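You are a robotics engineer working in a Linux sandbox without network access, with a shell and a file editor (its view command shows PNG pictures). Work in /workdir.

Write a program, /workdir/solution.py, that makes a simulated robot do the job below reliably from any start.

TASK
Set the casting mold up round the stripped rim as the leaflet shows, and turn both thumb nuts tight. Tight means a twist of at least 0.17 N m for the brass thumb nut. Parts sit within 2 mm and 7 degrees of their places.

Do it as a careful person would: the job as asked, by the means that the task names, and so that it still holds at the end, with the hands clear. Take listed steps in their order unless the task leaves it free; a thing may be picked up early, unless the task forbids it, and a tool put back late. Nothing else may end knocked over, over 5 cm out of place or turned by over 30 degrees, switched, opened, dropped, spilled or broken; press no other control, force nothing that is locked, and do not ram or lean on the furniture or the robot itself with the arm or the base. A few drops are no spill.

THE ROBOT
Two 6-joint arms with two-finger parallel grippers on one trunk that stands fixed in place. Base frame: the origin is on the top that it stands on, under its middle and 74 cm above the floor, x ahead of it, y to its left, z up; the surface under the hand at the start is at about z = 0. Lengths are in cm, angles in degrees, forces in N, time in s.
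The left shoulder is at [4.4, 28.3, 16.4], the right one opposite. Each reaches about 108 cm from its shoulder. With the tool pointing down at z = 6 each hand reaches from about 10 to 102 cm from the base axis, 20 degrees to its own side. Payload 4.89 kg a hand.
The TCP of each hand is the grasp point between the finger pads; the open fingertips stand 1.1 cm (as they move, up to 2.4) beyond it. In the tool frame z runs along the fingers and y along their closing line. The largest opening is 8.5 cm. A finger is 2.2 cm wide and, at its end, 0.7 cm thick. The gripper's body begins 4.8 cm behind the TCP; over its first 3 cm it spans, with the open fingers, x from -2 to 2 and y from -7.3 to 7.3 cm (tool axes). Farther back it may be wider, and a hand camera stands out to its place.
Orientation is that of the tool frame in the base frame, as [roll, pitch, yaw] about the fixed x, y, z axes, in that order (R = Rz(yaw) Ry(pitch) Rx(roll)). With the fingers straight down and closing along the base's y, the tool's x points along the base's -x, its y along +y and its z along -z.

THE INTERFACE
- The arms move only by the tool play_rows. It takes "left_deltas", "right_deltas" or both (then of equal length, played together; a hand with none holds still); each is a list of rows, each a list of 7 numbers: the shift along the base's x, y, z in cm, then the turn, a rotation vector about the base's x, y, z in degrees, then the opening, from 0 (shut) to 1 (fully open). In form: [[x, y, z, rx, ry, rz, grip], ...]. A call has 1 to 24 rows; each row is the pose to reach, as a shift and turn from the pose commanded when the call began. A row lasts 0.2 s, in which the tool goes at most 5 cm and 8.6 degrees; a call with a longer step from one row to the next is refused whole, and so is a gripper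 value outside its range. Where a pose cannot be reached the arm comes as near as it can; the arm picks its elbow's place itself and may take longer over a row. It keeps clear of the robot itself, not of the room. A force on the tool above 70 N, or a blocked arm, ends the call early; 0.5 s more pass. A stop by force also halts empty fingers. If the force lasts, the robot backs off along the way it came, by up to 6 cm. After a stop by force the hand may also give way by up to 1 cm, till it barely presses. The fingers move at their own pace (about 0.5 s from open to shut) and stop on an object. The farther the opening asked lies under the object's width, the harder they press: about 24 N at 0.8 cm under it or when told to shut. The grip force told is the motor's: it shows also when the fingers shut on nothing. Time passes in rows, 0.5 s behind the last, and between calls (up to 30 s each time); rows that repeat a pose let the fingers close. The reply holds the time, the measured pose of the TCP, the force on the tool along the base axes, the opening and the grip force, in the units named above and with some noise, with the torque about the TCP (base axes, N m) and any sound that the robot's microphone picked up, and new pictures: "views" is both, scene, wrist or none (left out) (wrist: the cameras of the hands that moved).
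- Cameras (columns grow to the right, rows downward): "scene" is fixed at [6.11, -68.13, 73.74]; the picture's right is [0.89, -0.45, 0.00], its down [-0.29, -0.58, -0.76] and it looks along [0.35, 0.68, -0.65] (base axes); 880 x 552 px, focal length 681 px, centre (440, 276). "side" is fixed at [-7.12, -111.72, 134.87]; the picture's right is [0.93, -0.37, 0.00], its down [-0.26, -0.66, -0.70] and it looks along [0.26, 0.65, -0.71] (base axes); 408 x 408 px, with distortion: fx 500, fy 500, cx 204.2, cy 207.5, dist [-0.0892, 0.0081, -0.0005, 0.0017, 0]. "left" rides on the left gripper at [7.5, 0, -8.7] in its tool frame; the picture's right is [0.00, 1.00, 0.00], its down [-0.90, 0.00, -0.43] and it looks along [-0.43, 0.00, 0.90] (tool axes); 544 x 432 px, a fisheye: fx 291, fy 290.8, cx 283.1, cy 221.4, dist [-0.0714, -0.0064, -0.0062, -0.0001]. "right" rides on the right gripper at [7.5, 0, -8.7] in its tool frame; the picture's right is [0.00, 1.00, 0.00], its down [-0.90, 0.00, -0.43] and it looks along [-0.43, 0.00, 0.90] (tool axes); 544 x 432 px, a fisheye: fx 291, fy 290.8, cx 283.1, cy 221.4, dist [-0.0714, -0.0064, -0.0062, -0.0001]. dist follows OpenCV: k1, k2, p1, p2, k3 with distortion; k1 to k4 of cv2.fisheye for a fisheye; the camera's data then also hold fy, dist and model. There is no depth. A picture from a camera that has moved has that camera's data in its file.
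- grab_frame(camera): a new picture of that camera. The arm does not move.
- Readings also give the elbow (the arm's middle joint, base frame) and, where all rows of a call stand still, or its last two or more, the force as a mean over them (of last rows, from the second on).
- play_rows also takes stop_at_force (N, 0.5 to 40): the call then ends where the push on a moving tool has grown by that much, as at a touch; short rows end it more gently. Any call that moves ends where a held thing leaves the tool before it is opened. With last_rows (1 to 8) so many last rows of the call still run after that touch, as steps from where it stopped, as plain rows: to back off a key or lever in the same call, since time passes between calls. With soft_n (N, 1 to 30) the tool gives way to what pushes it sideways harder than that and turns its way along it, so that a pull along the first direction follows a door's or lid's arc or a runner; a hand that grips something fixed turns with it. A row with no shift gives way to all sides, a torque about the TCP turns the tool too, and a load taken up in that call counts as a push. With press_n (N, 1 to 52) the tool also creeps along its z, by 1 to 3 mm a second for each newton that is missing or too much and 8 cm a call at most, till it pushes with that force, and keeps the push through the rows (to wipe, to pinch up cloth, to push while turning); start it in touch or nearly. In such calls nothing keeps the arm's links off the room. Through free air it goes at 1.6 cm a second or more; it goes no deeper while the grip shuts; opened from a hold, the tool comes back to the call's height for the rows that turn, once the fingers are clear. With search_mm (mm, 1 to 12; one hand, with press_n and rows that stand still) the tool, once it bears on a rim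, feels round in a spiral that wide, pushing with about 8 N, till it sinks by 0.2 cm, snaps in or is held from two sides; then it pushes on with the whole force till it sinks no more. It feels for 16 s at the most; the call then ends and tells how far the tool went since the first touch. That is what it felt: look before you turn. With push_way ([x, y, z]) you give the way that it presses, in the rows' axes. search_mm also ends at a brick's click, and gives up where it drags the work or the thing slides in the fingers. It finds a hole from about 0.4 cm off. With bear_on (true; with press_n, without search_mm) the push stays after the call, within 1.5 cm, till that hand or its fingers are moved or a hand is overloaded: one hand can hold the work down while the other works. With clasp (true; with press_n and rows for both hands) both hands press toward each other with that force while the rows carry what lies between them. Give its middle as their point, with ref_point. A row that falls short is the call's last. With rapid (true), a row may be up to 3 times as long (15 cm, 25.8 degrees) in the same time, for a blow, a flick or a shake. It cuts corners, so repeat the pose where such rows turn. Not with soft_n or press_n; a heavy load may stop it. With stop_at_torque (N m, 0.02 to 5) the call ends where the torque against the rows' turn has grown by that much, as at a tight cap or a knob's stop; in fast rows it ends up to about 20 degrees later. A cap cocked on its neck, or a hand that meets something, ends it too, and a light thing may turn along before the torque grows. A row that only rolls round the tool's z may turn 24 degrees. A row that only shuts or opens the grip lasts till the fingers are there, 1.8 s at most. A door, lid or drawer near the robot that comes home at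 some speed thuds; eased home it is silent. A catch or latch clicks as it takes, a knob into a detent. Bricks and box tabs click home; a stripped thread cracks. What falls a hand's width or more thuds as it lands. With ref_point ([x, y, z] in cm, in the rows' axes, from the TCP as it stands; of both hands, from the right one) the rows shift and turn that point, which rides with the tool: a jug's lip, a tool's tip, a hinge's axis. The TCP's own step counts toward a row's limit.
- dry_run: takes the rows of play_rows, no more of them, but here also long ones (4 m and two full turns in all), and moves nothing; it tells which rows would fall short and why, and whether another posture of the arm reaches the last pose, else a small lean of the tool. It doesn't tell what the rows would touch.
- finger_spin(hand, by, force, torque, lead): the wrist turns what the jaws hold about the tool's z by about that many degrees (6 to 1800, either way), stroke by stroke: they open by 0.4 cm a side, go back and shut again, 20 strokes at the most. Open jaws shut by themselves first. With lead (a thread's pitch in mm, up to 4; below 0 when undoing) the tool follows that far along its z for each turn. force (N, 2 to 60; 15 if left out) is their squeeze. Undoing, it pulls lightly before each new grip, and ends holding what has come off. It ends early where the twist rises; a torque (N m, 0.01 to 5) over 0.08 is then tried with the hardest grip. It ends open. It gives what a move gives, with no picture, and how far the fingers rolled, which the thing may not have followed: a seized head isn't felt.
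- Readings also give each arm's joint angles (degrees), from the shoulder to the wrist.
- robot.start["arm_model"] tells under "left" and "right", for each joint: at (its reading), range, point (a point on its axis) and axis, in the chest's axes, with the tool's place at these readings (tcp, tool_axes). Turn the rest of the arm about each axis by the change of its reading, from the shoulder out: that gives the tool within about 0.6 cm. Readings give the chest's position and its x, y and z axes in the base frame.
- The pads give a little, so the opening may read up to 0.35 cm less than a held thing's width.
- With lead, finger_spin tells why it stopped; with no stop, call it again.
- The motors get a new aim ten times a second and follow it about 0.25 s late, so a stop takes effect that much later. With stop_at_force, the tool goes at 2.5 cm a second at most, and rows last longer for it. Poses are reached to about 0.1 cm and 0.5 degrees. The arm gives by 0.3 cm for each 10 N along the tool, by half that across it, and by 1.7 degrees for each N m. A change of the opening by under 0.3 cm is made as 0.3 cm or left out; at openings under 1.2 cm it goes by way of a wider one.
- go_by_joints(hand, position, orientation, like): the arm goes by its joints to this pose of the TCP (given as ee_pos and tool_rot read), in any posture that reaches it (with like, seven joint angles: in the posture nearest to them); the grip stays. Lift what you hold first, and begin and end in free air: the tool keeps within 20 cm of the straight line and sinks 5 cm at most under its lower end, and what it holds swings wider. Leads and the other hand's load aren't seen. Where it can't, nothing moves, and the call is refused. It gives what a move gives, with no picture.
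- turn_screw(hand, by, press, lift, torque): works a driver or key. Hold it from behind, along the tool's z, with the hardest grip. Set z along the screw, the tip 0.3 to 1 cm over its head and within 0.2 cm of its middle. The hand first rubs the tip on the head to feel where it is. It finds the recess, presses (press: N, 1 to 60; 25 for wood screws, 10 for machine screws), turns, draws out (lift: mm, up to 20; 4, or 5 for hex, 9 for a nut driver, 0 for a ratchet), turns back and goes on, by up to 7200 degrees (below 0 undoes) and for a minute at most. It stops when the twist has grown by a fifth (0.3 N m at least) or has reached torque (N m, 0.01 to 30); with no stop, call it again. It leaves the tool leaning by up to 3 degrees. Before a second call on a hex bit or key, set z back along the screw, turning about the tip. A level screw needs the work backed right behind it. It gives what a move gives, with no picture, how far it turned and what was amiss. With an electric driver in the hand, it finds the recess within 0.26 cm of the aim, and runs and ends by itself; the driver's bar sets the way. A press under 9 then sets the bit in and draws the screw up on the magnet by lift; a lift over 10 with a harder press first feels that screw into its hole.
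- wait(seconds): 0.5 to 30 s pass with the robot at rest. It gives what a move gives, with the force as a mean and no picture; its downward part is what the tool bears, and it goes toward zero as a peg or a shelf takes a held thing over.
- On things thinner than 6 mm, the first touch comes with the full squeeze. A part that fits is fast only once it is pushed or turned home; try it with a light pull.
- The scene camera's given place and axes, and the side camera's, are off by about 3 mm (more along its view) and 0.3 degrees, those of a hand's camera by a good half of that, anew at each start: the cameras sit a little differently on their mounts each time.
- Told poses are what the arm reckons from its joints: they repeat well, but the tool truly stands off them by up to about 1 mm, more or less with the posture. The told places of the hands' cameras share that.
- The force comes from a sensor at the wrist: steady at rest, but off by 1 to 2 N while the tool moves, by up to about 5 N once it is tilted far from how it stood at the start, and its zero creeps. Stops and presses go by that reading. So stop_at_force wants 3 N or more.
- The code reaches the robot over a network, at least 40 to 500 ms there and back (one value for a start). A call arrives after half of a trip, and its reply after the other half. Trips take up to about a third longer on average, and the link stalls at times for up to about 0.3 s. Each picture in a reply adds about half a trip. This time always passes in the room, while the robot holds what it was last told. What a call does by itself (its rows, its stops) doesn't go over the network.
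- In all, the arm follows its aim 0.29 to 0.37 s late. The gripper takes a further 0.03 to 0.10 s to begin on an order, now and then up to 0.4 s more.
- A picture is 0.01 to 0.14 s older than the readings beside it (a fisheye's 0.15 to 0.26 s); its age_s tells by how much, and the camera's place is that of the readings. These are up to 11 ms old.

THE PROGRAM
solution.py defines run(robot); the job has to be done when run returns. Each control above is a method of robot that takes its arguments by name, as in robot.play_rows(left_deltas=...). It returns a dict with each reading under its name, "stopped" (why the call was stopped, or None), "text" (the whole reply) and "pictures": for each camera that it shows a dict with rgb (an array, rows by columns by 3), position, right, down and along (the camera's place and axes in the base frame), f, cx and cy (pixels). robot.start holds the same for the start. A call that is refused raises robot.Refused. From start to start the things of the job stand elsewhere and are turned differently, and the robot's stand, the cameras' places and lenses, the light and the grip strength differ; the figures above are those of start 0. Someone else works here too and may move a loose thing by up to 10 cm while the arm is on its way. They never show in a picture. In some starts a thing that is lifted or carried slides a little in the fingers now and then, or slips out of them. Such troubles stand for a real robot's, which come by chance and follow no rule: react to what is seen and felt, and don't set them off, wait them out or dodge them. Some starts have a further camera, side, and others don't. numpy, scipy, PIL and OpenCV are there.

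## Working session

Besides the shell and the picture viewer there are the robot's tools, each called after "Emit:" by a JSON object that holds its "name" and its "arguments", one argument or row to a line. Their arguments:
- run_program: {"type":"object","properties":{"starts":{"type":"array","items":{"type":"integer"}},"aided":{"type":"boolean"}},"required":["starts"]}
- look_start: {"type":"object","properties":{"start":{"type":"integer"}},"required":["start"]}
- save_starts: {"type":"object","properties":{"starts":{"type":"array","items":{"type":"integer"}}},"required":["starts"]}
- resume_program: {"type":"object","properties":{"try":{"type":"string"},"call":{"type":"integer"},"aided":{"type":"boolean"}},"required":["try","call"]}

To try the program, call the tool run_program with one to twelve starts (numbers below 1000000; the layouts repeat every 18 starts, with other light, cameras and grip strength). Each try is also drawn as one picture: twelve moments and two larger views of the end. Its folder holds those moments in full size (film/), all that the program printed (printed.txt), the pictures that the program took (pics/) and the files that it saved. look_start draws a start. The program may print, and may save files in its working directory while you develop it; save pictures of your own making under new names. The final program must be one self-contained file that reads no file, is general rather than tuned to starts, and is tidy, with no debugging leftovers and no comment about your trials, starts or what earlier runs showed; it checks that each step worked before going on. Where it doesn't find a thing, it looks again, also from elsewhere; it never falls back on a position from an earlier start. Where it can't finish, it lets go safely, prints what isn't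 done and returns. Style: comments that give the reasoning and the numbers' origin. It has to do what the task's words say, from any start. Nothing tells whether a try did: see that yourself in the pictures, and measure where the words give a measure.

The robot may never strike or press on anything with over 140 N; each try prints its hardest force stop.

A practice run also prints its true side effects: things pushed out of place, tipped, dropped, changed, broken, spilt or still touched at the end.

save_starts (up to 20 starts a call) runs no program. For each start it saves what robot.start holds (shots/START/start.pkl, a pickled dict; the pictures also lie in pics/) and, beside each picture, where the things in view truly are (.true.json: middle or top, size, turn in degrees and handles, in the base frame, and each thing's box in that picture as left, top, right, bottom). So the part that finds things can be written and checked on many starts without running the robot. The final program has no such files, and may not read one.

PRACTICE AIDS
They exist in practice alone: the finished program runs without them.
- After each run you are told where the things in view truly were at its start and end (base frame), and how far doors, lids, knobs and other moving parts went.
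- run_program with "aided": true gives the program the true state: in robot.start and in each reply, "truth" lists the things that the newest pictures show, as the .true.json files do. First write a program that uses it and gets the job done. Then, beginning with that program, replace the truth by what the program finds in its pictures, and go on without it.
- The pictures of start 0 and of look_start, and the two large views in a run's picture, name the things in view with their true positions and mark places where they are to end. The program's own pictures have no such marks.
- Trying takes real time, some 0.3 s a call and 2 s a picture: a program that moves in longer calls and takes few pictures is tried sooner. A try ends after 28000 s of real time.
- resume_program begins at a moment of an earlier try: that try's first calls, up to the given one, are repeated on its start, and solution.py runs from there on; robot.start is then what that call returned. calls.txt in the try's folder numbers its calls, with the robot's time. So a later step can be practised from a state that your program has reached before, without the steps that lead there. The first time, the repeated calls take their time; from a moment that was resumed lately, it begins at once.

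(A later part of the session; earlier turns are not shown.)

```bash
cd /workdir && wc -l src/*.py && cat build.sh
```

```text
    12 src/0_header.py
   277 src/a_geometry.py
   242 src/b_parts.py
   175 src/c_vision.py
   236 src/d_finding.py
   258 src/e_bench.py
   173 src/f_hands.py
    96 src/g_holds.py
   488 src/h_job.py
    87 src/z_debug.py
  2044 total
#!/bin/bash
# usage: build.sh exp <file> | dev ['python lines'] | final
cd /workdir
case $1 in
 exp) cat src/[0a-y]_*.py src/z_debug.py $2 > solution.py;;
 dev) (cat src/[0a-y]_*.py src/z_debug.py; echo "$2") > solution.py;;
 final) cat src/[0a-y]_*.py | grep -v '# DEBUG$' > solution.py;;
esac
python3 -c "import ast;ast.parse(open('solution.py').read())" && wc -l solution.py
```

```bash
cd /workdir && cat src/0_header.py src/a_geometry.py src/b_parts.py
```

```text
"""Set the casting mold up round the rim as the leaflet shows, and turn both thumb nuts tight.

The leaflet's order is: the green plate into the base, the two domes, the rim and the cone onto its pins, the two
short and the two long walls into the posts' slots, the frame over the studs, and the nuts onto these.

The table is first looked over with a hand's camera, and every thing is measured by fitting its edges to the
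pictures. Then one rule is followed till all is done: look closely at the part that is next, and make the one move
that it needs. If it sits in its place, the step is done. If it can be gripped the right way up, it is put in.
Otherwise it is turned over, set down elsewhere or pushed into the open. So each step is checked by eye before the
next begins, and a part that was moved or has slipped out of the fingers is treated like any other.
"""

import collections
import copy
import functools
import itertools
import re
import typing

import cv2
import numpy as np
from scipy import ndimage
from scipy.spatial import ConvexHull
from scipy.spatial.transform import Rotation

# ---------------------------------------------------------------------------
# Geometry (cm and degrees throughout)
# ---------------------------------------------------------------------------

X, Y, Z = np.eye(3)


def unit(v):
    return v / (np.linalg.norm(v, axis=-1, keepdims=True) + 1e-12)


def turn(vector):
    """The rotation matrix of a rotation vector."""
    return Rotation.from_rotvec(vector, degrees=True).as_matrix()


def turn_vector(matrix):
    return Rotation.from_matrix(matrix).as_rotvec(degrees=True)


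def angle(a, b):
    return np.degrees(np.arctan2(np.linalg.norm(np.cross(a, b)), np.dot(a, b)))


def swing(a, b):
    """The smallest rotation that takes direction a to direction b."""
    axis = np.cross(a, b) + 1e-9 * np.cross(a, (0.6, 0.8, 0))      # opposite directions have no axis of their own
    return turn(axis / (np.linalg.norm(axis) + 1e-30) * angle(a, b))


def apart(a, b):
    """The distance of two points as seen from above."""
    return np.linalg.norm(a[:2] - b[:2])


def heading(v):
    return np.degrees(np.arctan2(v[1], v[0]))


def wrap(a):
    return (a + 180) % 360 - 180


class Pose:
    """A rigid placement: p -> R p + t."""

    def __init__(self, t=(0, 0, 0), R=np.eye(3)):
        self.t, self.R = np.array(t, float), np.array(R, float)

    def __call__(self, points):
        return np.asarray(points) @ self.R.T + self.t

    def __matmul__(self, other):
        return Pose(self(other.t), self.R @ other.R)

    def inv(self):
        return Pose(-self.t @ self.R, self.R.T)

    def shifted(self, shift):
        return Pose(self.t + shift, self.R)

    def at_height(self, z):
        return Pose((*self.t[:2], z), self.R)

    def turned(self, R, about):
        return Pose(about + R @ (self.t - about), R @ self.R)

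    @property
    def tilt(self):
        return angle(self.R[:, 2], Z)


def level(x, y, z, yaw=0.0):
    return Pose((x, y, z), turn(yaw * Z))


class Solid:
    """A convex body, kept as its planes, its triangles and points along its edges."""

    def __init__(self, corners, spacing=0.6):
        corners = np.array(corners, float)
        hull = ConvexHull(corners)
        planes = np.unique(hull.equations.round(5), axis=0)
        self.normals, self.offsets = planes[:, :3], planes[:, 3]
        self.triangles, self.facing = corners[hull.simplices], hull.equations[:, :3]
        pairs = sorted({tuple(sorted((s[i], s[i - 1]))) for s in hull.simplices for i in range(3)})
        self.points = np.vstack([corners] + [
            np.linspace(a, b, int(np.linalg.norm(a - b) / spacing) + 2)[1:-1] for a, b in corners[np.array(pairs)]])
        self.middle = corners.mean(0)
        self.radius = np.linalg.norm(corners - self.middle, axis=1).max()

    def distance(self, points, stretch=1.0):
        """How far points lie outside (at least); below zero inside. Gaps along z count stretch times."""
        weights = np.where(abs(self.normals[:, 2]) > 0.99, stretch, 1)
        return ((points @ self.normals.T + self.offsets) * weights).max(1)

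    def entry(self, eye, rays):
        """How far rays from eye go till they enter it. It is taken a little small, not to hide its own edges."""
        rate = rays @ self.normals.T
        rate[np.abs(rate) < 1e-9] = 1e-9
        cut = -(self.normals @ eye + self.offsets + 0.015) / rate
        enter, leave = np.where(rate < 0, cut, 0).max(1), np.where(rate > 0, cut, np.inf).min(1)
        return np.where(enter < leave, enter, np.inf)


def rectangle(x0, x1, y0, y1):
    return np.array([[x0, y0], [x1, y0], [x1, y1], [x0, y1]], float)


def polygon(x, y, radius, n, start=0.0):
    a = np.radians(start + np.arange(n) * 360 / n)
    return np.c_[x + radius * np.cos(a), y + radius * np.sin(a)]


def at_height(outline, z):
    return np.c_[outline, np.full(len(outline), float(z))]


def prism(outline, z0, z1, spacing=0.6):
    return Solid(np.vstack([at_height(outline, z0), at_height(outline, z1)]), spacing)


class Shape:
    """What a thing looks like (edges) and the room it takes (solids), in its own axes.

    The origin is the middle of its underside and z is up when it is in place.
    """

    def __init__(self, size):
        self.size = np.array(size, float)
        self.face, self.face_height = [], size[2]     # its outline from above, then those of its windows
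        self.middle = Z * size[2] / 2
        self.solids, self.lathes = [], []
        self.points, self.tangents = np.zeros((0, 3)), np.zeros((0, 3))

    def cloud(self):
        return np.vstack([solid.points for solid in self.solids])

    def skin(self):
        """Points spread evenly over its surface, and the outward directions there."""
        triangles = np.vstack([solid.triangles for solid in self.solids])
        facing = np.vstack([solid.facing for solid in self.solids])
        areas = np.linalg.norm(np.cross(*(triangles[:, 1:] - triangles[:, :1]).swapaxes(0, 1)), axis=1).cumsum()
        count = int(min(50 + areas[-1], 220))
        chosen = np.searchsorted(areas, (np.arange(count) + 0.5) / count * areas[-1])
        points = (np.random.default_rng(0).dirichlet((1, 1, 1), count)[..., None] * triangles[chosen]).sum(1)
        outside = np.all([solid.distance(points) > -0.01 for solid in self.solids], 0)
        return points[outside], facing[chosen][outside]

    def add(self, points, tangents):
        self.points = np.vstack([self.points, points])
        self.tangents = np.vstack([self.tangents, np.broadcast_to(tangents, points.shape)])

    def line(self, a, b, spacing=0.25, trim=0.12):
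        self.add(*along_line(np.array(a, float), np.array(b, float), spacing, trim))

    def loop(self, outline, z, **options):
        corners = at_height(outline, z)
        for a, b in zip(corners, np.roll(corners, 1, 0)):
            self.line(a, b, **options)

    def uprights(self, outline, z0, z1, **options):
        for x, y in outline:
            self.line((x, y, z0), (x, y, z1), **options)

    def ring(self, x, y, z, radius):
        out = at_height(polygon(0, 0, 1, max(10, int(radius * 40))), 0)
        self.add(out * radius + (x, y, z), np.cross(Z, out))

    def lathe(self, x, y, *pieces):
        """A round body from convex pieces of its profile, each [(radius, z), ...] upward."""
        for piece in pieces:
            self.solids.append(Solid(np.vstack([at_height(polygon(x, y, r, 12), z) for r, z in piece]), 1.0))
        profile = [p for piece in pieces for p in piece]
        profile = [p for i, p in enumerate(profile) if i == 0 or p != profile[i - 1]]
        self.lathes.append((np.array([x, y, 0.0]), np.array([(0, profile[0][1]), *profile, (0, profile[-1][1])])))

    def edges(self, eye):
        """Points and directions of the edges that may show from eye."""
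        found = [(self.points, self.tangents)]
        for centre, profile in self.lathes:
            found += [(p + centre, t) for p, t in lathe_edges(profile, eye - centre)]
        return np.vstack([p for p, _ in found]), np.vstack([t for _, t in found])


def along_line(a, b, spacing, trim):
    length = np.linalg.norm(b - a)
    end = min(trim / length, 0.5)
    points = a + np.linspace(end, 1 - end, int(max(length - 2 * trim, 0) / spacing + 1.5))[:, None] * (b - a)
    return points, np.tile((b - a) / length, (len(points), 1))


def lathe_edges(profile, eye):
    """The outline of a round body as seen from eye, and its sharp rings."""
    normals = unit(np.diff(profile, axis=0)[:, ::-1] * (1, -1))
    away, bearing = np.hypot(*eye[:2]) + 1e-9, np.arctan2(eye[1], eye[0])
    for (r, z), below, above in zip(profile[1:-1], normals, normals[1:]):
        out = at_height(polygon(0, 0, 1, max(10, int(r * 45))), 0)
        sight = np.c_[out @ eye - r, np.full(len(out), eye[2] - z)]
        front_below, front_above = sight @ below > 0, sight @ above > 0
        sharp = below @ above < 0.5
        keep = (front_below | front_above) if sharp else (front_below != front_above)
        yield (out * r + z * Z)[keep], np.cross(Z, out)[keep]
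    for (r0, z0), (r1, z1), (nr, nz) in zip(profile, profile[1:], normals):
        cosine = (r0 - nz * (eye[2] - z0) / nr) / away if abs(nr) > 1e-6 else 2
        if abs(cosine) < 1:
            for a in (bearing + np.arccos(cosine), bearing - np.arccos(cosine)):
                out = np.array([np.cos(a), np.sin(a), 0])
                yield along_line(out * r0 + z0 * Z, out * r1 + z1 * Z, 0.15, 0.1)


class Body:
    """A shape at a pose."""

    def __init__(self, shape, pose):
        self.shape, self.pose = shape, pose

    @property
    def middle(self):
        return self.pose(self.shape.middle)

    def points(self):
        return self.pose(self.shape.cloud)

    def entry(self, eye, rays):
        eye, rays = self.pose.inv()(eye), rays @ self.pose.R
        ranges = np.full(len(rays), np.inf)
        for solid in self.shape.solids:
            to = solid.middle - eye
            near = to @ to - (rays @ to) ** 2 < solid.radius ** 2
            if near.any():
                ranges[near] = np.minimum(ranges[near], solid.entry(eye, rays[near]))
        return ranges

    def distance(self, points, limit, stretch=1.0):
        """The least distance of points from it, or limit if that is smaller."""
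        points, cloud, margin = self.pose.inv()(points), self.shape.cloud, max(limit, 0)
        points = points[((points > cloud.min(0) - margin) & (points < cloud.max(0) + margin)).all(1)]
        for solid in self.shape.solids if len(points) else ():
            limit = min(limit, solid.distance(points, stretch).min())
        return limit


def block(outline, z0, z1, spacing):
    shape = Shape((0, 0, z1))
    shape.solids.append(prism(outline, z0, z1, spacing))
    shape.loop(outline, z1, spacing=spacing)
    return Body(shape, Pose())


def clearance(movers, bodies, limit, stretch=1.0):
    """The least gap between movers and the bodies or the table, or limit if that is smaller."""
    for mover in movers:
        points = mover.points()
        limit = min(limit, stretch * points[:, 2].min())
        for body in bodies:
            others = body.points()
            if (others.min(0) < points.max(0) + limit).all() and (points.min(0) < others.max(0) + limit).all():
                limit = mover.distance(others, body.distance(points, limit, stretch), stretch)
    return limit


# ---------------------------------------------------------------------------
# The kit and the gripper. Sizes were measured on the parts, in close pictures
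# and by touch. The mold's x runs from the domes' end to the cone's end.
# ---------------------------------------------------------------------------

SLAB_TOP, POST_TOP, WALL_TOP, STUD_TOP = 1.2, 5.2, 5.6, 7.8
PLATE_THICK, PIN_HIGH, FRAME_THICK = 1.2, 0.6, 0.8
STUD_X = 7.0
DOME_PINS, RIM_PIN, CONE_PIN = ((-3.2, 1.8), (-3.2, -1.8)), (-0.4, 0.0), (3.1, 0.0)
STAND_SLOTS, STAND_FLOOR = (-5.1, -1.7, 1.7, 5.1), 0.4
BOARD_THICK = 0.6


def base_shape():
    shape = Shape((17.2, 10.0, STUD_TOP))
    slab = rectangle(-8.57, 8.57, -4.97, 4.97)
    shape.face, shape.face_height = [slab], SLAB_TOP
    shape.loop(slab, SLAB_TOP, spacing=0.35)
    shape.solids.append(prism(slab, 0, SLAB_TOP, 1.0))
    post = np.array([[4.4, 2.4], [5.0, 2.4], [5.0, 2.9], [5.6, 2.9], [5.6, 2.4], [6.2, 2.4],
                     [6.2, 4.2], [4.4, 4.2], [4.4, 3.6], [4.9, 3.6], [4.9, 3.0], [4.4, 3.0]])
    for sx in (1, -1):
        for sy in (1, -1):
            shape.loop(post * (sx, sy), POST_TOP, spacing=0.28, trim=0.15)
            shape.uprights(post[[0, 1, 4, 5, 6, 7, 8, 11]] * (sx, sy), SLAB_TOP, POST_TOP, spacing=0.6, trim=0.3)
            for piece in ((4.4, 5.0, 2.4, 3.0), (5.6, 6.2, 2.4, 4.2), (4.4, 6.2, 3.6, 4.2), (4.9, 6.2, 2.9, 4.2)):
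                shape.solids.append(prism(rectangle(*piece) * (sx, sy), SLAB_TOP, POST_TOP, 1.0))
        spacer = polygon(sx * STUD_X, 0, 0.65, 6, 30)
        shape.loop(spacer, WALL_TOP)
        shape.solids.append(prism(spacer, SLAB_TOP, WALL_TOP, 1.0))
        shape.lathe(sx * STUD_X, 0, [(0.29, WALL_TOP), (0.29, STUD_TOP)])
    return shape


def plate_shape():
    shape = Shape((9.9, 5.9, PLATE_THICK))
    corner = np.array([[4.95, 2.35], [4.35, 2.35], [4.35, 2.95]])
    outline = np.vstack([corner, corner[::-1] * (-1, 1), -corner, corner[::-1] * (1, -1)])
    shape.face = [outline]
    shape.loop(outline, PLATE_THICK)
    shape.loop(outline, 0, spacing=0.4)
    shape.solids += [prism(rectangle(-4.95, 4.95, -2.35, 2.35), 0, PLATE_THICK),
                     prism(rectangle(-4.35, 4.35, -2.95, 2.95), 0, PLATE_THICK)]
    for x, y in (*DOME_PINS, RIM_PIN, CONE_PIN):
        shape.lathe(x, y, [(0.22, PLATE_THICK), (0.22, PLATE_THICK + PIN_HIGH)])
    return shape


def wall_shape(length):
    shape = Shape((length, 0.5, 4.4))
    outline = rectangle(-length / 2, length / 2, -0.25, 0.25)
    shape.loop(outline, 4.4, spacing=0.15)
    shape.loop(outline, 0, spacing=0.15)
    shape.uprights(outline, 0, 4.4, spacing=0.2)
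    shape.solids.append(prism(outline, 0, 4.4))
    return shape


def frame_shape():
    shape = Shape((16.0, 8.2, FRAME_THICK))
    outline, window = shape.face = rectangle(-8, 8, -4.1, 4.1), rectangle(-4.8, 4.8, -2.8, 2.8)
    for z in (0, FRAME_THICK):
        shape.loop(outline, z, spacing=0.3, trim=0.6)
        shape.loop(window, z, spacing=0.3)
    for s in (1, -1):
        for z in (0, FRAME_THICK):
            shape.ring(s * STUD_X, 0, z, 0.38)
        shape.solids += [prism(rectangle(4.8, 8, -4.1, 4.1) * s, 0, FRAME_THICK),
                         prism(rectangle(-8, 8, 2.8, 4.1) * s, 0, FRAME_THICK)]
    return shape


def round_shape(*pieces, rings=()):
    radius, height = max(r for piece in pieces for r, _ in piece), pieces[-1][-1][1]
    shape = Shape((2 * radius, 2 * radius, height))
    shape.face = [polygon(0, 0, radius, 24)]
    shape.lathe(0, 0, *pieces)
    for ring, z in rings:
        shape.ring(0, 0, z, ring)
    return shape


def stand_shape():
    """The walls' stand: its slots run along x, like the walls in it."""
    shape = Shape((11.6, 12.8, 1.4))
    outline = rectangle(-5.8, 5.8, -6.4, 6.4)
    shape.face = [outline]
    shape.loop(outline, 1.4, spacing=0.4)
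    shape.solids.append(prism(outline, 0, STAND_FLOOR, 1.0))
    ends = [-6.4, *(y + side for y in STAND_SLOTS for side in (-0.3, 0.3)), 6.4]
    shape.solids += [prism(rectangle(-5.8, 5.8, *rib), 0, 1.4, 1.0) for rib in zip(ends[::2], ends[1::2])]
    return shape


def leaflet_shape():
    """The leaflet leans back along x. From above, only the strip along its foot shows true."""
    shape = Shape((27, 42, 27))
    shape.face, shape.face_height = [rectangle(0, 3, -21, 21)], 0
    shape.solids.append(Solid([(x, y, z) for x, z in ((0, 0), (13.7, 27), (27, 0)) for y in (-21, 21)], 2.0))
    return shape


BASE, STAND, LEAFLET = base_shape(), stand_shape(), leaflet_shape()
PLATE, FRAME, SHORT_WALL, LONG_WALL = plate_shape(), frame_shape(), wall_shape(5.7), wall_shape(9.7)
DOME = round_shape([(0.7, 0), (0.7, 0.95), (0.66, 1.17), (0.55, 1.37), (0.37, 1.52), (0.12, 1.61)])
CONE = round_shape([(0.72, 0), (0.72, 1.0)], [(0.72, 1.0), (1.2, 2.4), (1.2, 3.2)])
# The rim's lip and hub show on its spoked side only.
RIM = round_shape([(1.8, 0), (1.8, 1.8)], rings=[(0.3, 0), (0.3, 1.8), (0.6, 1.8), (1.6, 1.8)])
NUT = round_shape([(0.7, 0), (0.7, 0.4)], [(1.22, 0.4), (1.22, 1.4)], rings=[(0.31, 0), (0.31, 1.4)])
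ROUND, WALLS, ON_PINS = (CONE, RIM, NUT, DOME), (LONG_WALL, SHORT_WALL), (DOME, RIM, CONE)

FULL_OPEN = 8.53


def fingertip(opening):
    """How far the fingertips stand beyond the TCP; they swing on a linkage."""
    return np.interp(opening, (0, 1.4, 2.5, 3.6, 5.0, 6.0, 7.0, 8.1, 8.53),
                     (2.38, 2.39, 2.36, 2.28, 2.08, 1.88, 1.60, 1.22, 1.07))


@functools.cache
def gripper_shape(opening, camera):
    """The hand in the tool's axes: pads, links, body, flange, a box, and the camera with 0.7 to spare."""
    shape = Shape((0, 0, 0))
    inner, tip = opening / 2, fingertip(opening)
    root = tip - 3.75
    for s in (1, -1):
        links = [(1.3, inner, root), (1.3, inner + 1.4, root), (1.3, inner + 3.1, root - 0.8),
                 (1.3, 6.3 + 0.03 * opening, -6.2 - 0.3 * opening), (1.9, 3.7, -9.0), (1.9, 0.6, -9.0),
                 (1.9, 0.4 + 0.45 * inner, root - 2.6)]
        shape.solids += [
            prism(rectangle(-1.1, 1.1, s * inner, s * (inner + 0.75)), root, tip, 0.4),
            prism(rectangle(-0.85, 0.85, s * (inner + 0.7), s * (inner + 1.35)), root, tip - 0.55),
            Solid([(side * x, s * y, z) for x, y, z in links for side in (1, -1)], 1.5)]
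    shape.solids += [prism(rectangle(-2, 2, -3.9, 3.9), -8.0, -4.8, 2.0),
                     prism(polygon(0, 0, 4.2, 8), -28.0, -7.8, 3.0),
                     prism(rectangle(-5.6, 0, -2.2, 2.2), -12.0, -8.0, 2.0)]
    if camera:
        shape.solids.append(prism(rectangle(3, 9.9, -2.8, 2.8), -12.0, -7.5, 2.0))
    return shape


def gripper(pose, opening, camera=True):
    return Body(gripper_shape(round(float(opening), 1), camera), pose)


def wrist_shape():
    """From the last joint, a link goes 10 along x to the one before, and the next 12.7 along y to the forearm."""
    shape = Shape((0, 0, 0))
    shape.solids += [prism(rectangle(*link), -5, 5, 2.5) for link in ((-5, 15, -5, 5), (5, 15, 5, 18))]
    return shape


WRIST, WRIST_AT = wrist_shape(), -24.2 * Z


class Handle(typing.NamedTuple):
    """A box within a part whose two faces across one axis can be gripped. On a round side they are lines."""
    centre: tuple
    half: tuple
    axis: int


def handles(centre, half, axes):
    return tuple(Handle(centre, half, "xyz".index(axis)) for axis in axes)


class Kind(typing.NamedTuple):
    """How a part is handled. It goes into the mold with the fingers straight down."""
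    name: str
    width: float        # between the pads
    tip: float          # the fingertips' height over the part's underside
    yaws: tuple         # how the hand may be turned against the part
    entry: float        # how high over its seat the part meets posts, pin or stud
    ups: tuple          # what points up as it rests: upright first, the others by how many turns lead to that
    handles: tuple      # to move it or turn it over by
    rest: float = 0.0   # how high over its seat it is let go


ANY = tuple(range(0, 360, 15))
KINDS = {
    PLATE: Kind("plate", 5.9, 0.25, (0, 180), POST_TOP - SLAB_TOP, (Z, X, -Z, Y),
                handles((0, 0, 0.6), (4.3, 2.95, 0.6), "y") + handles((0, 0, 0.6), (4.3, 2.95, 0.6), "z")),
    # Across its whole width, so that a touch on the studs doesn't tip it.
    FRAME: Kind("frame", 8.2, 0.15, (0, 180), STUD_TOP - WALL_TOP, (Z, Y),
                handles((0, 0, 0.4), (7.5, 4.1, 0.4), "y") + handles((6.4, 0, 0.4), (1.6, 2.8, 0.4), "xz")
                + handles((0, 3.45, 0.4), (4.8, 0.65, 0.4), "yz")),
    CONE: Kind("cone", 2.4, 1.6, ANY, PIN_HIGH, (Z, turn(80 * Y) @ Z, -Z),
               handles((0, 0, 2.8), (0, 1.2, 0.4), "y") + handles((0, 0, 1.6), (0.5, 0.5, 1.6), "z")),
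    RIM: Kind("rim", 3.5, 0.4, ANY, PIN_HIGH, (Z, X, -Z),
              handles((0, 0, 0.9), (0, 1.75, 0.9), "y") + handles((0, 0, 0.9), (1.2, 1.2, 0.9), "z")),
    DOME: Kind("dome", 1.4, 0.3, ANY, PIN_HIGH, (Z, turn(93 * Y) @ Z),
               handles((0, 0, 0.6), (0, 0.7, 0.6), "y") + handles((0, 0, 0.8), (0.2, 0.2, 0.8), "z")),
    # A nut's collar slips over the stud, and its thread begins 0.6 above the frame.
    NUT: Kind("nut", 2.4, 0.4, ANY, STUD_TOP - WALL_TOP - FRAME_THICK, (Z, X, -Z),
              handles((0, 0, 0.9), (0, 1.2, 0.5), "y") + handles((0, 0, 0.7), (0.5, 0.5, 0.7), "z"), rest=0.6),
    # No finger fits between a short wall and the cone or stud, so it is held by its ends.
    # The fingers then meet the posts, and it slides the last 0.7 down its slots by itself.
    SHORT_WALL: Kind("short wall", 5.7, 3.3, (90, 270), POST_TOP - SLAB_TOP, (Z, Y),
                     handles((0, 0, 2.2), (2.85, 0.25, 2.2), "xyz"), rest=0.7),
    # A long wall is too long to be held by its ends, so from flat it goes by way of standing on one.
    LONG_WALL: Kind("long wall", 0.5, 3.15, (0, 180), POST_TOP - SLAB_TOP, (Z, X, Y),
                    handles((0, 0, 2.2), (4.85, 0.25, 2.2), "yz")),
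}

# The leaflet's order, with each part's seat in the base's axes.
PLATE_TOP = SLAB_TOP + PLATE_THICK
STEPS = [(PLATE, level(0, 0, SLAB_TOP)),
         *((DOME, level(*pin, PLATE_TOP)) for pin in DOME_PINS),
         (RIM, level(*RIM_PIN, PLATE_TOP)),
         (CONE, level(*CONE_PIN, PLATE_TOP)),
         *((SHORT_WALL, level(x, 0, SLAB_TOP, 90)) for x in (-5.3, 5.3)),
         *((LONG_WALL, level(0, y, SLAB_TOP)) for y in (3.3, -3.3)),
         (FRAME, level(0, 0, WALL_TOP)),
         *((NUT, level(x, 0, WALL_TOP + FRAME_THICK)) for x in (-STUD_X, STUD_X))]


def flipped(part, turns):
    """The part after each of these turns (rotation vectors in its own axes) about the middle of its bulk."""
    bulk = NUT.solids[1].middle if part.shape is NUT else part.shape.middle
    return [Body(part.shape, part.pose @ Pose().turned(turn(vector), bulk)) for vector in turns]


def twins(part):
    """The poses in which the part fills the same room. Of a round one, the first has its y level."""
    if part.shape in ROUND:
        return flipped(part, [(heading(part.pose.R[2]) + yaw) * Z for yaw in ANY])
    return flipped(part, 180 * np.array([0 * Z, Z] if part.shape is PLATE else [0 * Z, Z, X, Y]))


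def nearest_rest(part):
    """Which of its ways to rest the part is nearest to, its twin that rests so, and how far off it is."""
    off, rank, twin = min(((angle(twin.pose.R @ up, Z), rank, twin) for twin in twins(part)
                           for rank, up in enumerate(KINDS[part.shape].ups)), key=lambda found: round(found[0], 3))
    return rank, twin, off


def resting(shape, R, at, floor):
    """A part turned by R, with its middle over a point and its lowest point on the floor."""
    return Body(shape, Pose((*(at - R @ shape.middle)[:2], floor - (shape.cloud @ R[2]).min()), R))
```

```bash
cd /workdir && cat src/f_hands.py src/g_holds.py
```

```text
# ---------------------------------------------------------------------------
# The hands
# ---------------------------------------------------------------------------

DOWN = np.diag([-1.0, 1.0, -1.0])             # fingers down, camera toward the robot
CAMERA_AT, CAMERA_TILT = np.array([7.5, 0.0, -8.8]), 25.4
NEAREST = 26.0          # nearer to its own first joint, a hand that points down meets its arm
FARTHEST = 91.0         # the arm is nearly stretched there at the table, and 0.33 nearer for each cm above it
PARKED = 115            # swung so far outward, an arm leaves the whole table to the other
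HIGH = 34.0             # the fingers then pass over the leaflet (27 high) and all else on the table


def pointing(yaw, lean=0.0):
    """Fingers down, turned by yaw; a lean above 0 swings the camera's side up."""
    return turn(yaw * Z) @ turn(lean * Y) @ DOWN


def yaw_and_lean(R):
    """Split an orientation into a turn about the vertical and the rotation vector of its lean."""
    lean = swing(-Z, R[:, 2])
    return heading(-(lean.T @ R)[:, 0]), turn_vector(lean)


class Hand:
    def __init__(self, robot, name, readings):
        self.robot, self.name, self.readings = robot, name, readings
        self.side = 1 if name == "left" else -1
        model = robot.start["arm_model"][name]
        self.pivot = np.array(model["point"][0][:2]) + robot.start["chest position"][:2]
        self.offset = abs((np.array(model["tcp"]) - model["point"][0]) @ model["axis"][1])
        self.mount = None           # the camera's error on its mount, once it is measured
        self.aim = self.pose        # the commanded pose, which rows count from
        self.opening = self.width   # the commanded opening

    def read(self, name):
        return np.array(self.readings[f"{self.name}_{name}"], float)

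    @property
    def pose(self):
        return Pose(self.read("ee_pos"), Rotation.from_euler("xyz", self.read("tool_rot"), degrees=True).as_matrix())

    @property
    def width(self):
        return float(self.read("width"))

    def call(self, control, **arguments):
        try:
            reply = getattr(self.robot, control)(**arguments)
        except self.robot.Refused as refusal:
            raise Trouble(f"{control} was refused: {refusal}") from refusal
        if control != "dry_run":
            self.readings.update(reply)
        log_call(self, control, arguments, reply)  # DEBUG
        return reply

    def bearing(self, point):
        """The heading of the arm when its wrist is over that point."""
        reach = point[:2] - self.pivot
        return heading(reach) + self.side * np.degrees(np.arcsin(min(self.offset / np.linalg.norm(reach), 1)))

    def roll(self, pose):
        """About how far the wrist is rolled at that pose; it ends at 175 degrees either way."""
        return wrap(yaw_and_lean(pose.R)[0] - self.bearing(pose(WRIST_AT)))

    def wrist(self, pose):
        centre = pose(WRIST_AT)
        outward = turn((self.bearing(centre) + self.side * 90) * Z) @ X
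        back = self.side * unit(np.cross(outward, pose.R[:, 2]))
        return Body(WRIST, Pose(centre, np.c_[back, outward, np.cross(back, outward)]))

    def distance(self, point):
        return np.linalg.norm(point[:2] - self.pivot)

    def reachable(self, pose):
        """That pose, pushed into the ring round the arm's foot that the hand can reach."""
        out, distance = np.append(unit(pose.t[:2] - self.pivot), 0), self.distance(pose.t)
        return pose.shifted(out * (np.clip(distance, NEAREST, FARTHEST - 0.33 * pose.t[2]) - distance))

    def serves(self, point):
        """Whether it can look at a thing there from all round, and take it."""
        return NEAREST + 0.5 < self.distance(point) < FARTHEST - 6

    def upright(self, pose):
        """That pose with the fingers straight down, if it leans much."""
        if angle(pose.R[:, 2], -Z) < 10:
            return pose
        return self.reachable(Pose(pose.t, pointing(self.bearing(pose.t) + self.roll(pose))))

    def way(self, start, goal, step):
        """Poses after start on the way to goal, rolling the way round that the wrist can."""
        yaws = [self.roll(p) + self.bearing(p(WRIST_AT)) for p in (start, goal)]
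        leans = [yaw_and_lean(p.R)[1] for p in (start, goal)]
        turning = abs(yaws[1] - yaws[0]) + np.linalg.norm(leans[1] - leans[0])
        length = np.linalg.norm(goal.t - start.t)
        count = int(max(length / step, turning / 8.0)) + 1
        poses = [Pose(start.t + s * (goal.t - start.t),
                      turn(leans[0] + s * (leans[1] - leans[0])) @ pointing(yaws[0] + s * (yaws[1] - yaws[0])))
                 for s in np.arange(1, count) / count]
        return [*(map(self.reachable, poses) if length > 10 else poses), goal]

    def rows(self, poses):
        grip = float(np.clip(self.opening / FULL_OPEN, 0, 1))
        rows = [[*(pose.t - self.aim.t).tolist(), *turn_vector(pose.R @ self.aim.R.T).tolist(), grip] for pose in poses]
        return {f"{self.name}_deltas": rows}

    def reaches(self, *goals):
        if any(abs(self.roll(goal)) > 165 for goal in goals):
            return False
        poses = self.way(self.aim, goals[0], 20)
        return "fall short" not in self.call("dry_run", **self.rows([*poses[:-1][5::6], *goals]))["text"]

    def play(self, poses, picture=False, **options):
        """Follow poses; 22 rows a call keep its turn under 180 degrees. Tells why it ended early, if it did."""
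        for first in range(0, len(poses), 22):
            part = poses[first:first + 22]
            last = picture and first + 22 >= len(poses)
            reply = self.call("play_rows", **self.rows(part), **options, **({"views": "wrist"} if last else {}))
            trouble = reply["stopped"] or ("can't reach" if "out of reach" in reply["text"] else None)
            # A call that ends early leaves the hand commanded to where it is.
            self.aim = self.pose if trouble or "press_n" in options else part[-1]
            if trouble:
                return trouble

    def move(self, *goals, settle=0, picture=False):
        """Move through free air. The arm follows 0.3 s late, so it waits a row at each corner."""
        poses = []
        for start, goal in zip((self.aim, *goals), goals):
            if np.abs(goal.t - start.t).max() > 0.01 or np.abs(goal.R - start.R).max() > 0.001:
                poses += poses[-1:] + self.way(start, goal, 4.2)
        trouble = self.play((poses or [self.aim]) + [goals[-1]] * settle, picture)
        if trouble:
            raise Trouble(f"the {self.name} hand: {trouble}")

    def look(self, *goals):
        """Move and take a picture; it is up to 0.26 s old, so the hand first stands for three rows."""
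        self.move(*goals, settle=3, picture=True)
        view = View(self.readings["pictures"][self.name], self.mount or Pose(), gripper(self.pose, self.width, False))
        log_view(self, view)  # DEBUG
        return view

    def feel(self, *legs, force=4):
        """Move along legs of (goal, cm a row) till something is touched; True if it was."""
        poses = []
        for start, (goal, step) in zip((self.aim, *(goal for goal, _ in legs)), legs):
            poses += self.way(start, goal, step)
        return bool(self.play(poses + poses[-1:], stop_at_force=force))

    def search(self):
        """Feel round for the hole that the held part just missed, and push the part in; True if it was caught.
        A harder push would tip a flat part out of the fingers."""
        return "it sank" in (self.play([self.aim] * 3, press_n=4, search_mm=3) or "")

    def spin(self, torque, **options):
        """Turn what is between the fingers along its thread. Tells the twist that stopped it, or 0."""
        text = self.call("finger_spin", hand=self.name, torque=torque, **options)["text"]
        self.aim, self.opening = self.pose, self.width
        log("  spin", self.readings["fingers rolled"], self.readings["stopped"], show(self.pose), self.width)  # DEBUG
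        slipped = re.search(r"slip, at about ([\d.]+) N m", text)
        return torque if "torque asked for" in text else float(slipped[1]) if slipped else 0

    def set_opening(self, opening):
        self.opening = opening
        self.play([self.aim] * 2)

    def swing_to(self, goal):
        """Swing the arm round its foot, high up, to that angle outward from straight ahead."""
        now = self.side * heading(self.aim.t[:2] - self.pivot)
        angles = self.side * np.linspace(max(now, 0), goal, int(abs(goal - max(now, 0)) / 35) + 2)
        stops = [Pose((*(self.pivot + 46 * turn(a * Z)[:2, 0]), HIGH), pointing(a)) for a in angles]
        if abs(goal - now) > 5:
            self.move(self.reachable(self.aim.at_height(HIGH)), *stops)


# ---------------------------------------------------------------------------
# Ways to hold a part
# ---------------------------------------------------------------------------

# How far the hand may lean. With the camera on the lower side, that comes near the table sooner.
LEAN, LEAN_ON_CAMERA = 56, 46


class Hold(typing.NamedTuple):
    drawback: float
    tool: Pose
    width: float
    part: Body          # the part, or a twin of it
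    up: np.ndarray      # what of it is to point up when it is put down; None if it goes into the mold


def opening_for(width, spare=1.0):
    # On their way to an opening under 1.2 the fingers first go wider.
    return float(np.clip(width + spare, 1.3, FULL_OPEN))


def may_lean(R, up):
    return angle(R[:, 2], -up) < LEAN and angle(R[:, 0], up) < 90 + LEAN_ON_CAMERA


def building_holds(part):
    """The holds with which a part goes into the mold."""
    kind = KINDS[part.shape]
    part = min(twins(part), key=lambda twin: round(twin.pose.tilt))
    # A small part on the table beside the board is taken higher up, where the fingers clear the board.
    tips = [(kind.tip + higher, higher / 2) for higher in (0, 0.45)[:1 + (part.shape in ROUND)]]
    reach = fingertip(kind.width - 0.15)
    holds = [Hold(drawback, part.pose @ Pose(Z * (tip + reach), pointing(yaw)), kind.width, part, None)
             for tip, drawback in tips for yaw in kind.yaws]
    return [hold for hold in holds if may_lean(hold.tool.R, Z)]


def turning_holds(part, up):
    """The holds with which a part can be taken as it lies, and put down with its direction up pointing up.

    For a quarter turn the hand leans one way to take it and the other way to put it down.
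    """
    holds = []
    for twin, (centre, half, axis) in itertools.product(twins(part), KINDS[part.shape].handles):
        later, closing = twin.pose.R @ up, twin.pose.R[:, axis]
        if abs(closing @ later) > 0.1:
            continue
        spans = [np.linspace(-h, h, min(int(h / 0.04), 18) + 1) if k != axis else [0] for k, h in enumerate(half)]
        patch = twin.pose(centre + np.array(list(itertools.product(*spans))))
        for lean in (-55, -45, *range(-40, 41, 10), 45, 55):
            fingers = turn(lean * closing) @ unit(np.cross(closing, np.cross(closing, later)))
            ways = [np.c_[np.cross(y, fingers), y, fingers] for y in (closing, -closing)]
            ways = [R for R in ways if may_lean(R, Z) and may_lean(R, later)]
            for drawback, tip in pad_places(twin, patch, half[axis], ways[0], later) if ways else ():
                drawback += (abs(lean) + angle(fingers, -Z)) / 300
                width = 2 * half[axis]
                tcp = tip - fingers * fingertip(width - 0.15)
                holds += [Hold(drawback, Pose(tcp, R), width, twin, up) for R in ways]
    return sorted(holds, key=lambda hold: hold.drawback)


def pad_places(part, patch, half_width, R, later):
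    """Good places for the middle of the fingertips on a patch of the part, each with its drawback.

    The pads should cover much of the patch, near the part's middle, and reach 0.4 past its edge, since the
    part's height is known to 0.1 only. Their corners have to stay 0.12 over what it lies on. Where they reach
    under what will be its underside, it falls that much when let go.
    """
    flat = (patch - patch[0]) @ R
    low, high = flat.min(0), flat.max(0)
    x, z = (grid.ravel() for grid in np.meshgrid(np.linspace(low[0] - 0.9, high[0] + 0.9, 37),
                                                 np.arange(low[2], min(high[2] + 1.2, low[2] + 3.4), 0.06)))
    tips = patch[0] + x[:, None] * R[:, 0] + z[:, None] * R[:, 2]
    over = lambda up: tips @ up - np.abs(up @ R[:, :2]) @ (1.1, half_width + 1.0) - (part.points() @ up).min() - 0.12
    covered = (np.abs(flat[:, 0] - x[:, None]) < 1.05) & (flat[:, 2] < z[:, None] - 0.03)
    weights = covered / (covered.sum(1, keepdims=True) + 1e-9)
    # The length of an even spread of points is the root of 12 times their variance.
    length = np.sqrt(12 * np.abs(weights @ flat ** 2 - (weights @ flat) ** 2).sum(1))
    depth = (covered * (z[:, None] - flat[:, 2])).max(1)
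    fall = np.maximum(-over(later), 0)
    drawbacks = (1.5 * fall - np.minimum(length, 1.2) - 2 * np.minimum(depth, 0.4)
                 + 0.08 * np.linalg.norm(weights @ patch - part.middle, axis=1) + 0.1 * np.maximum(0.3 - over(Z), 0))
    possible = (over(Z) > 0) & (length > 0.3) & (depth > 0.15) & (fall < 0.45)
    best = {}
    for k in sorted(np.flatnonzero(possible), key=lambda k: drawbacks[k]):
        best.setdefault((round(x[k] / 1.5), round(z[k] / 0.5)), (drawbacks[k], tips[k]))
    return list(best.values())


def ways_on(part):
    """Lists of holds, from those that take the part straight to the mold to those that only move it elsewhere."""
    yield building_holds(part)
    for up in KINDS[part.shape].ups:
        yield turning_holds(part, up)
```

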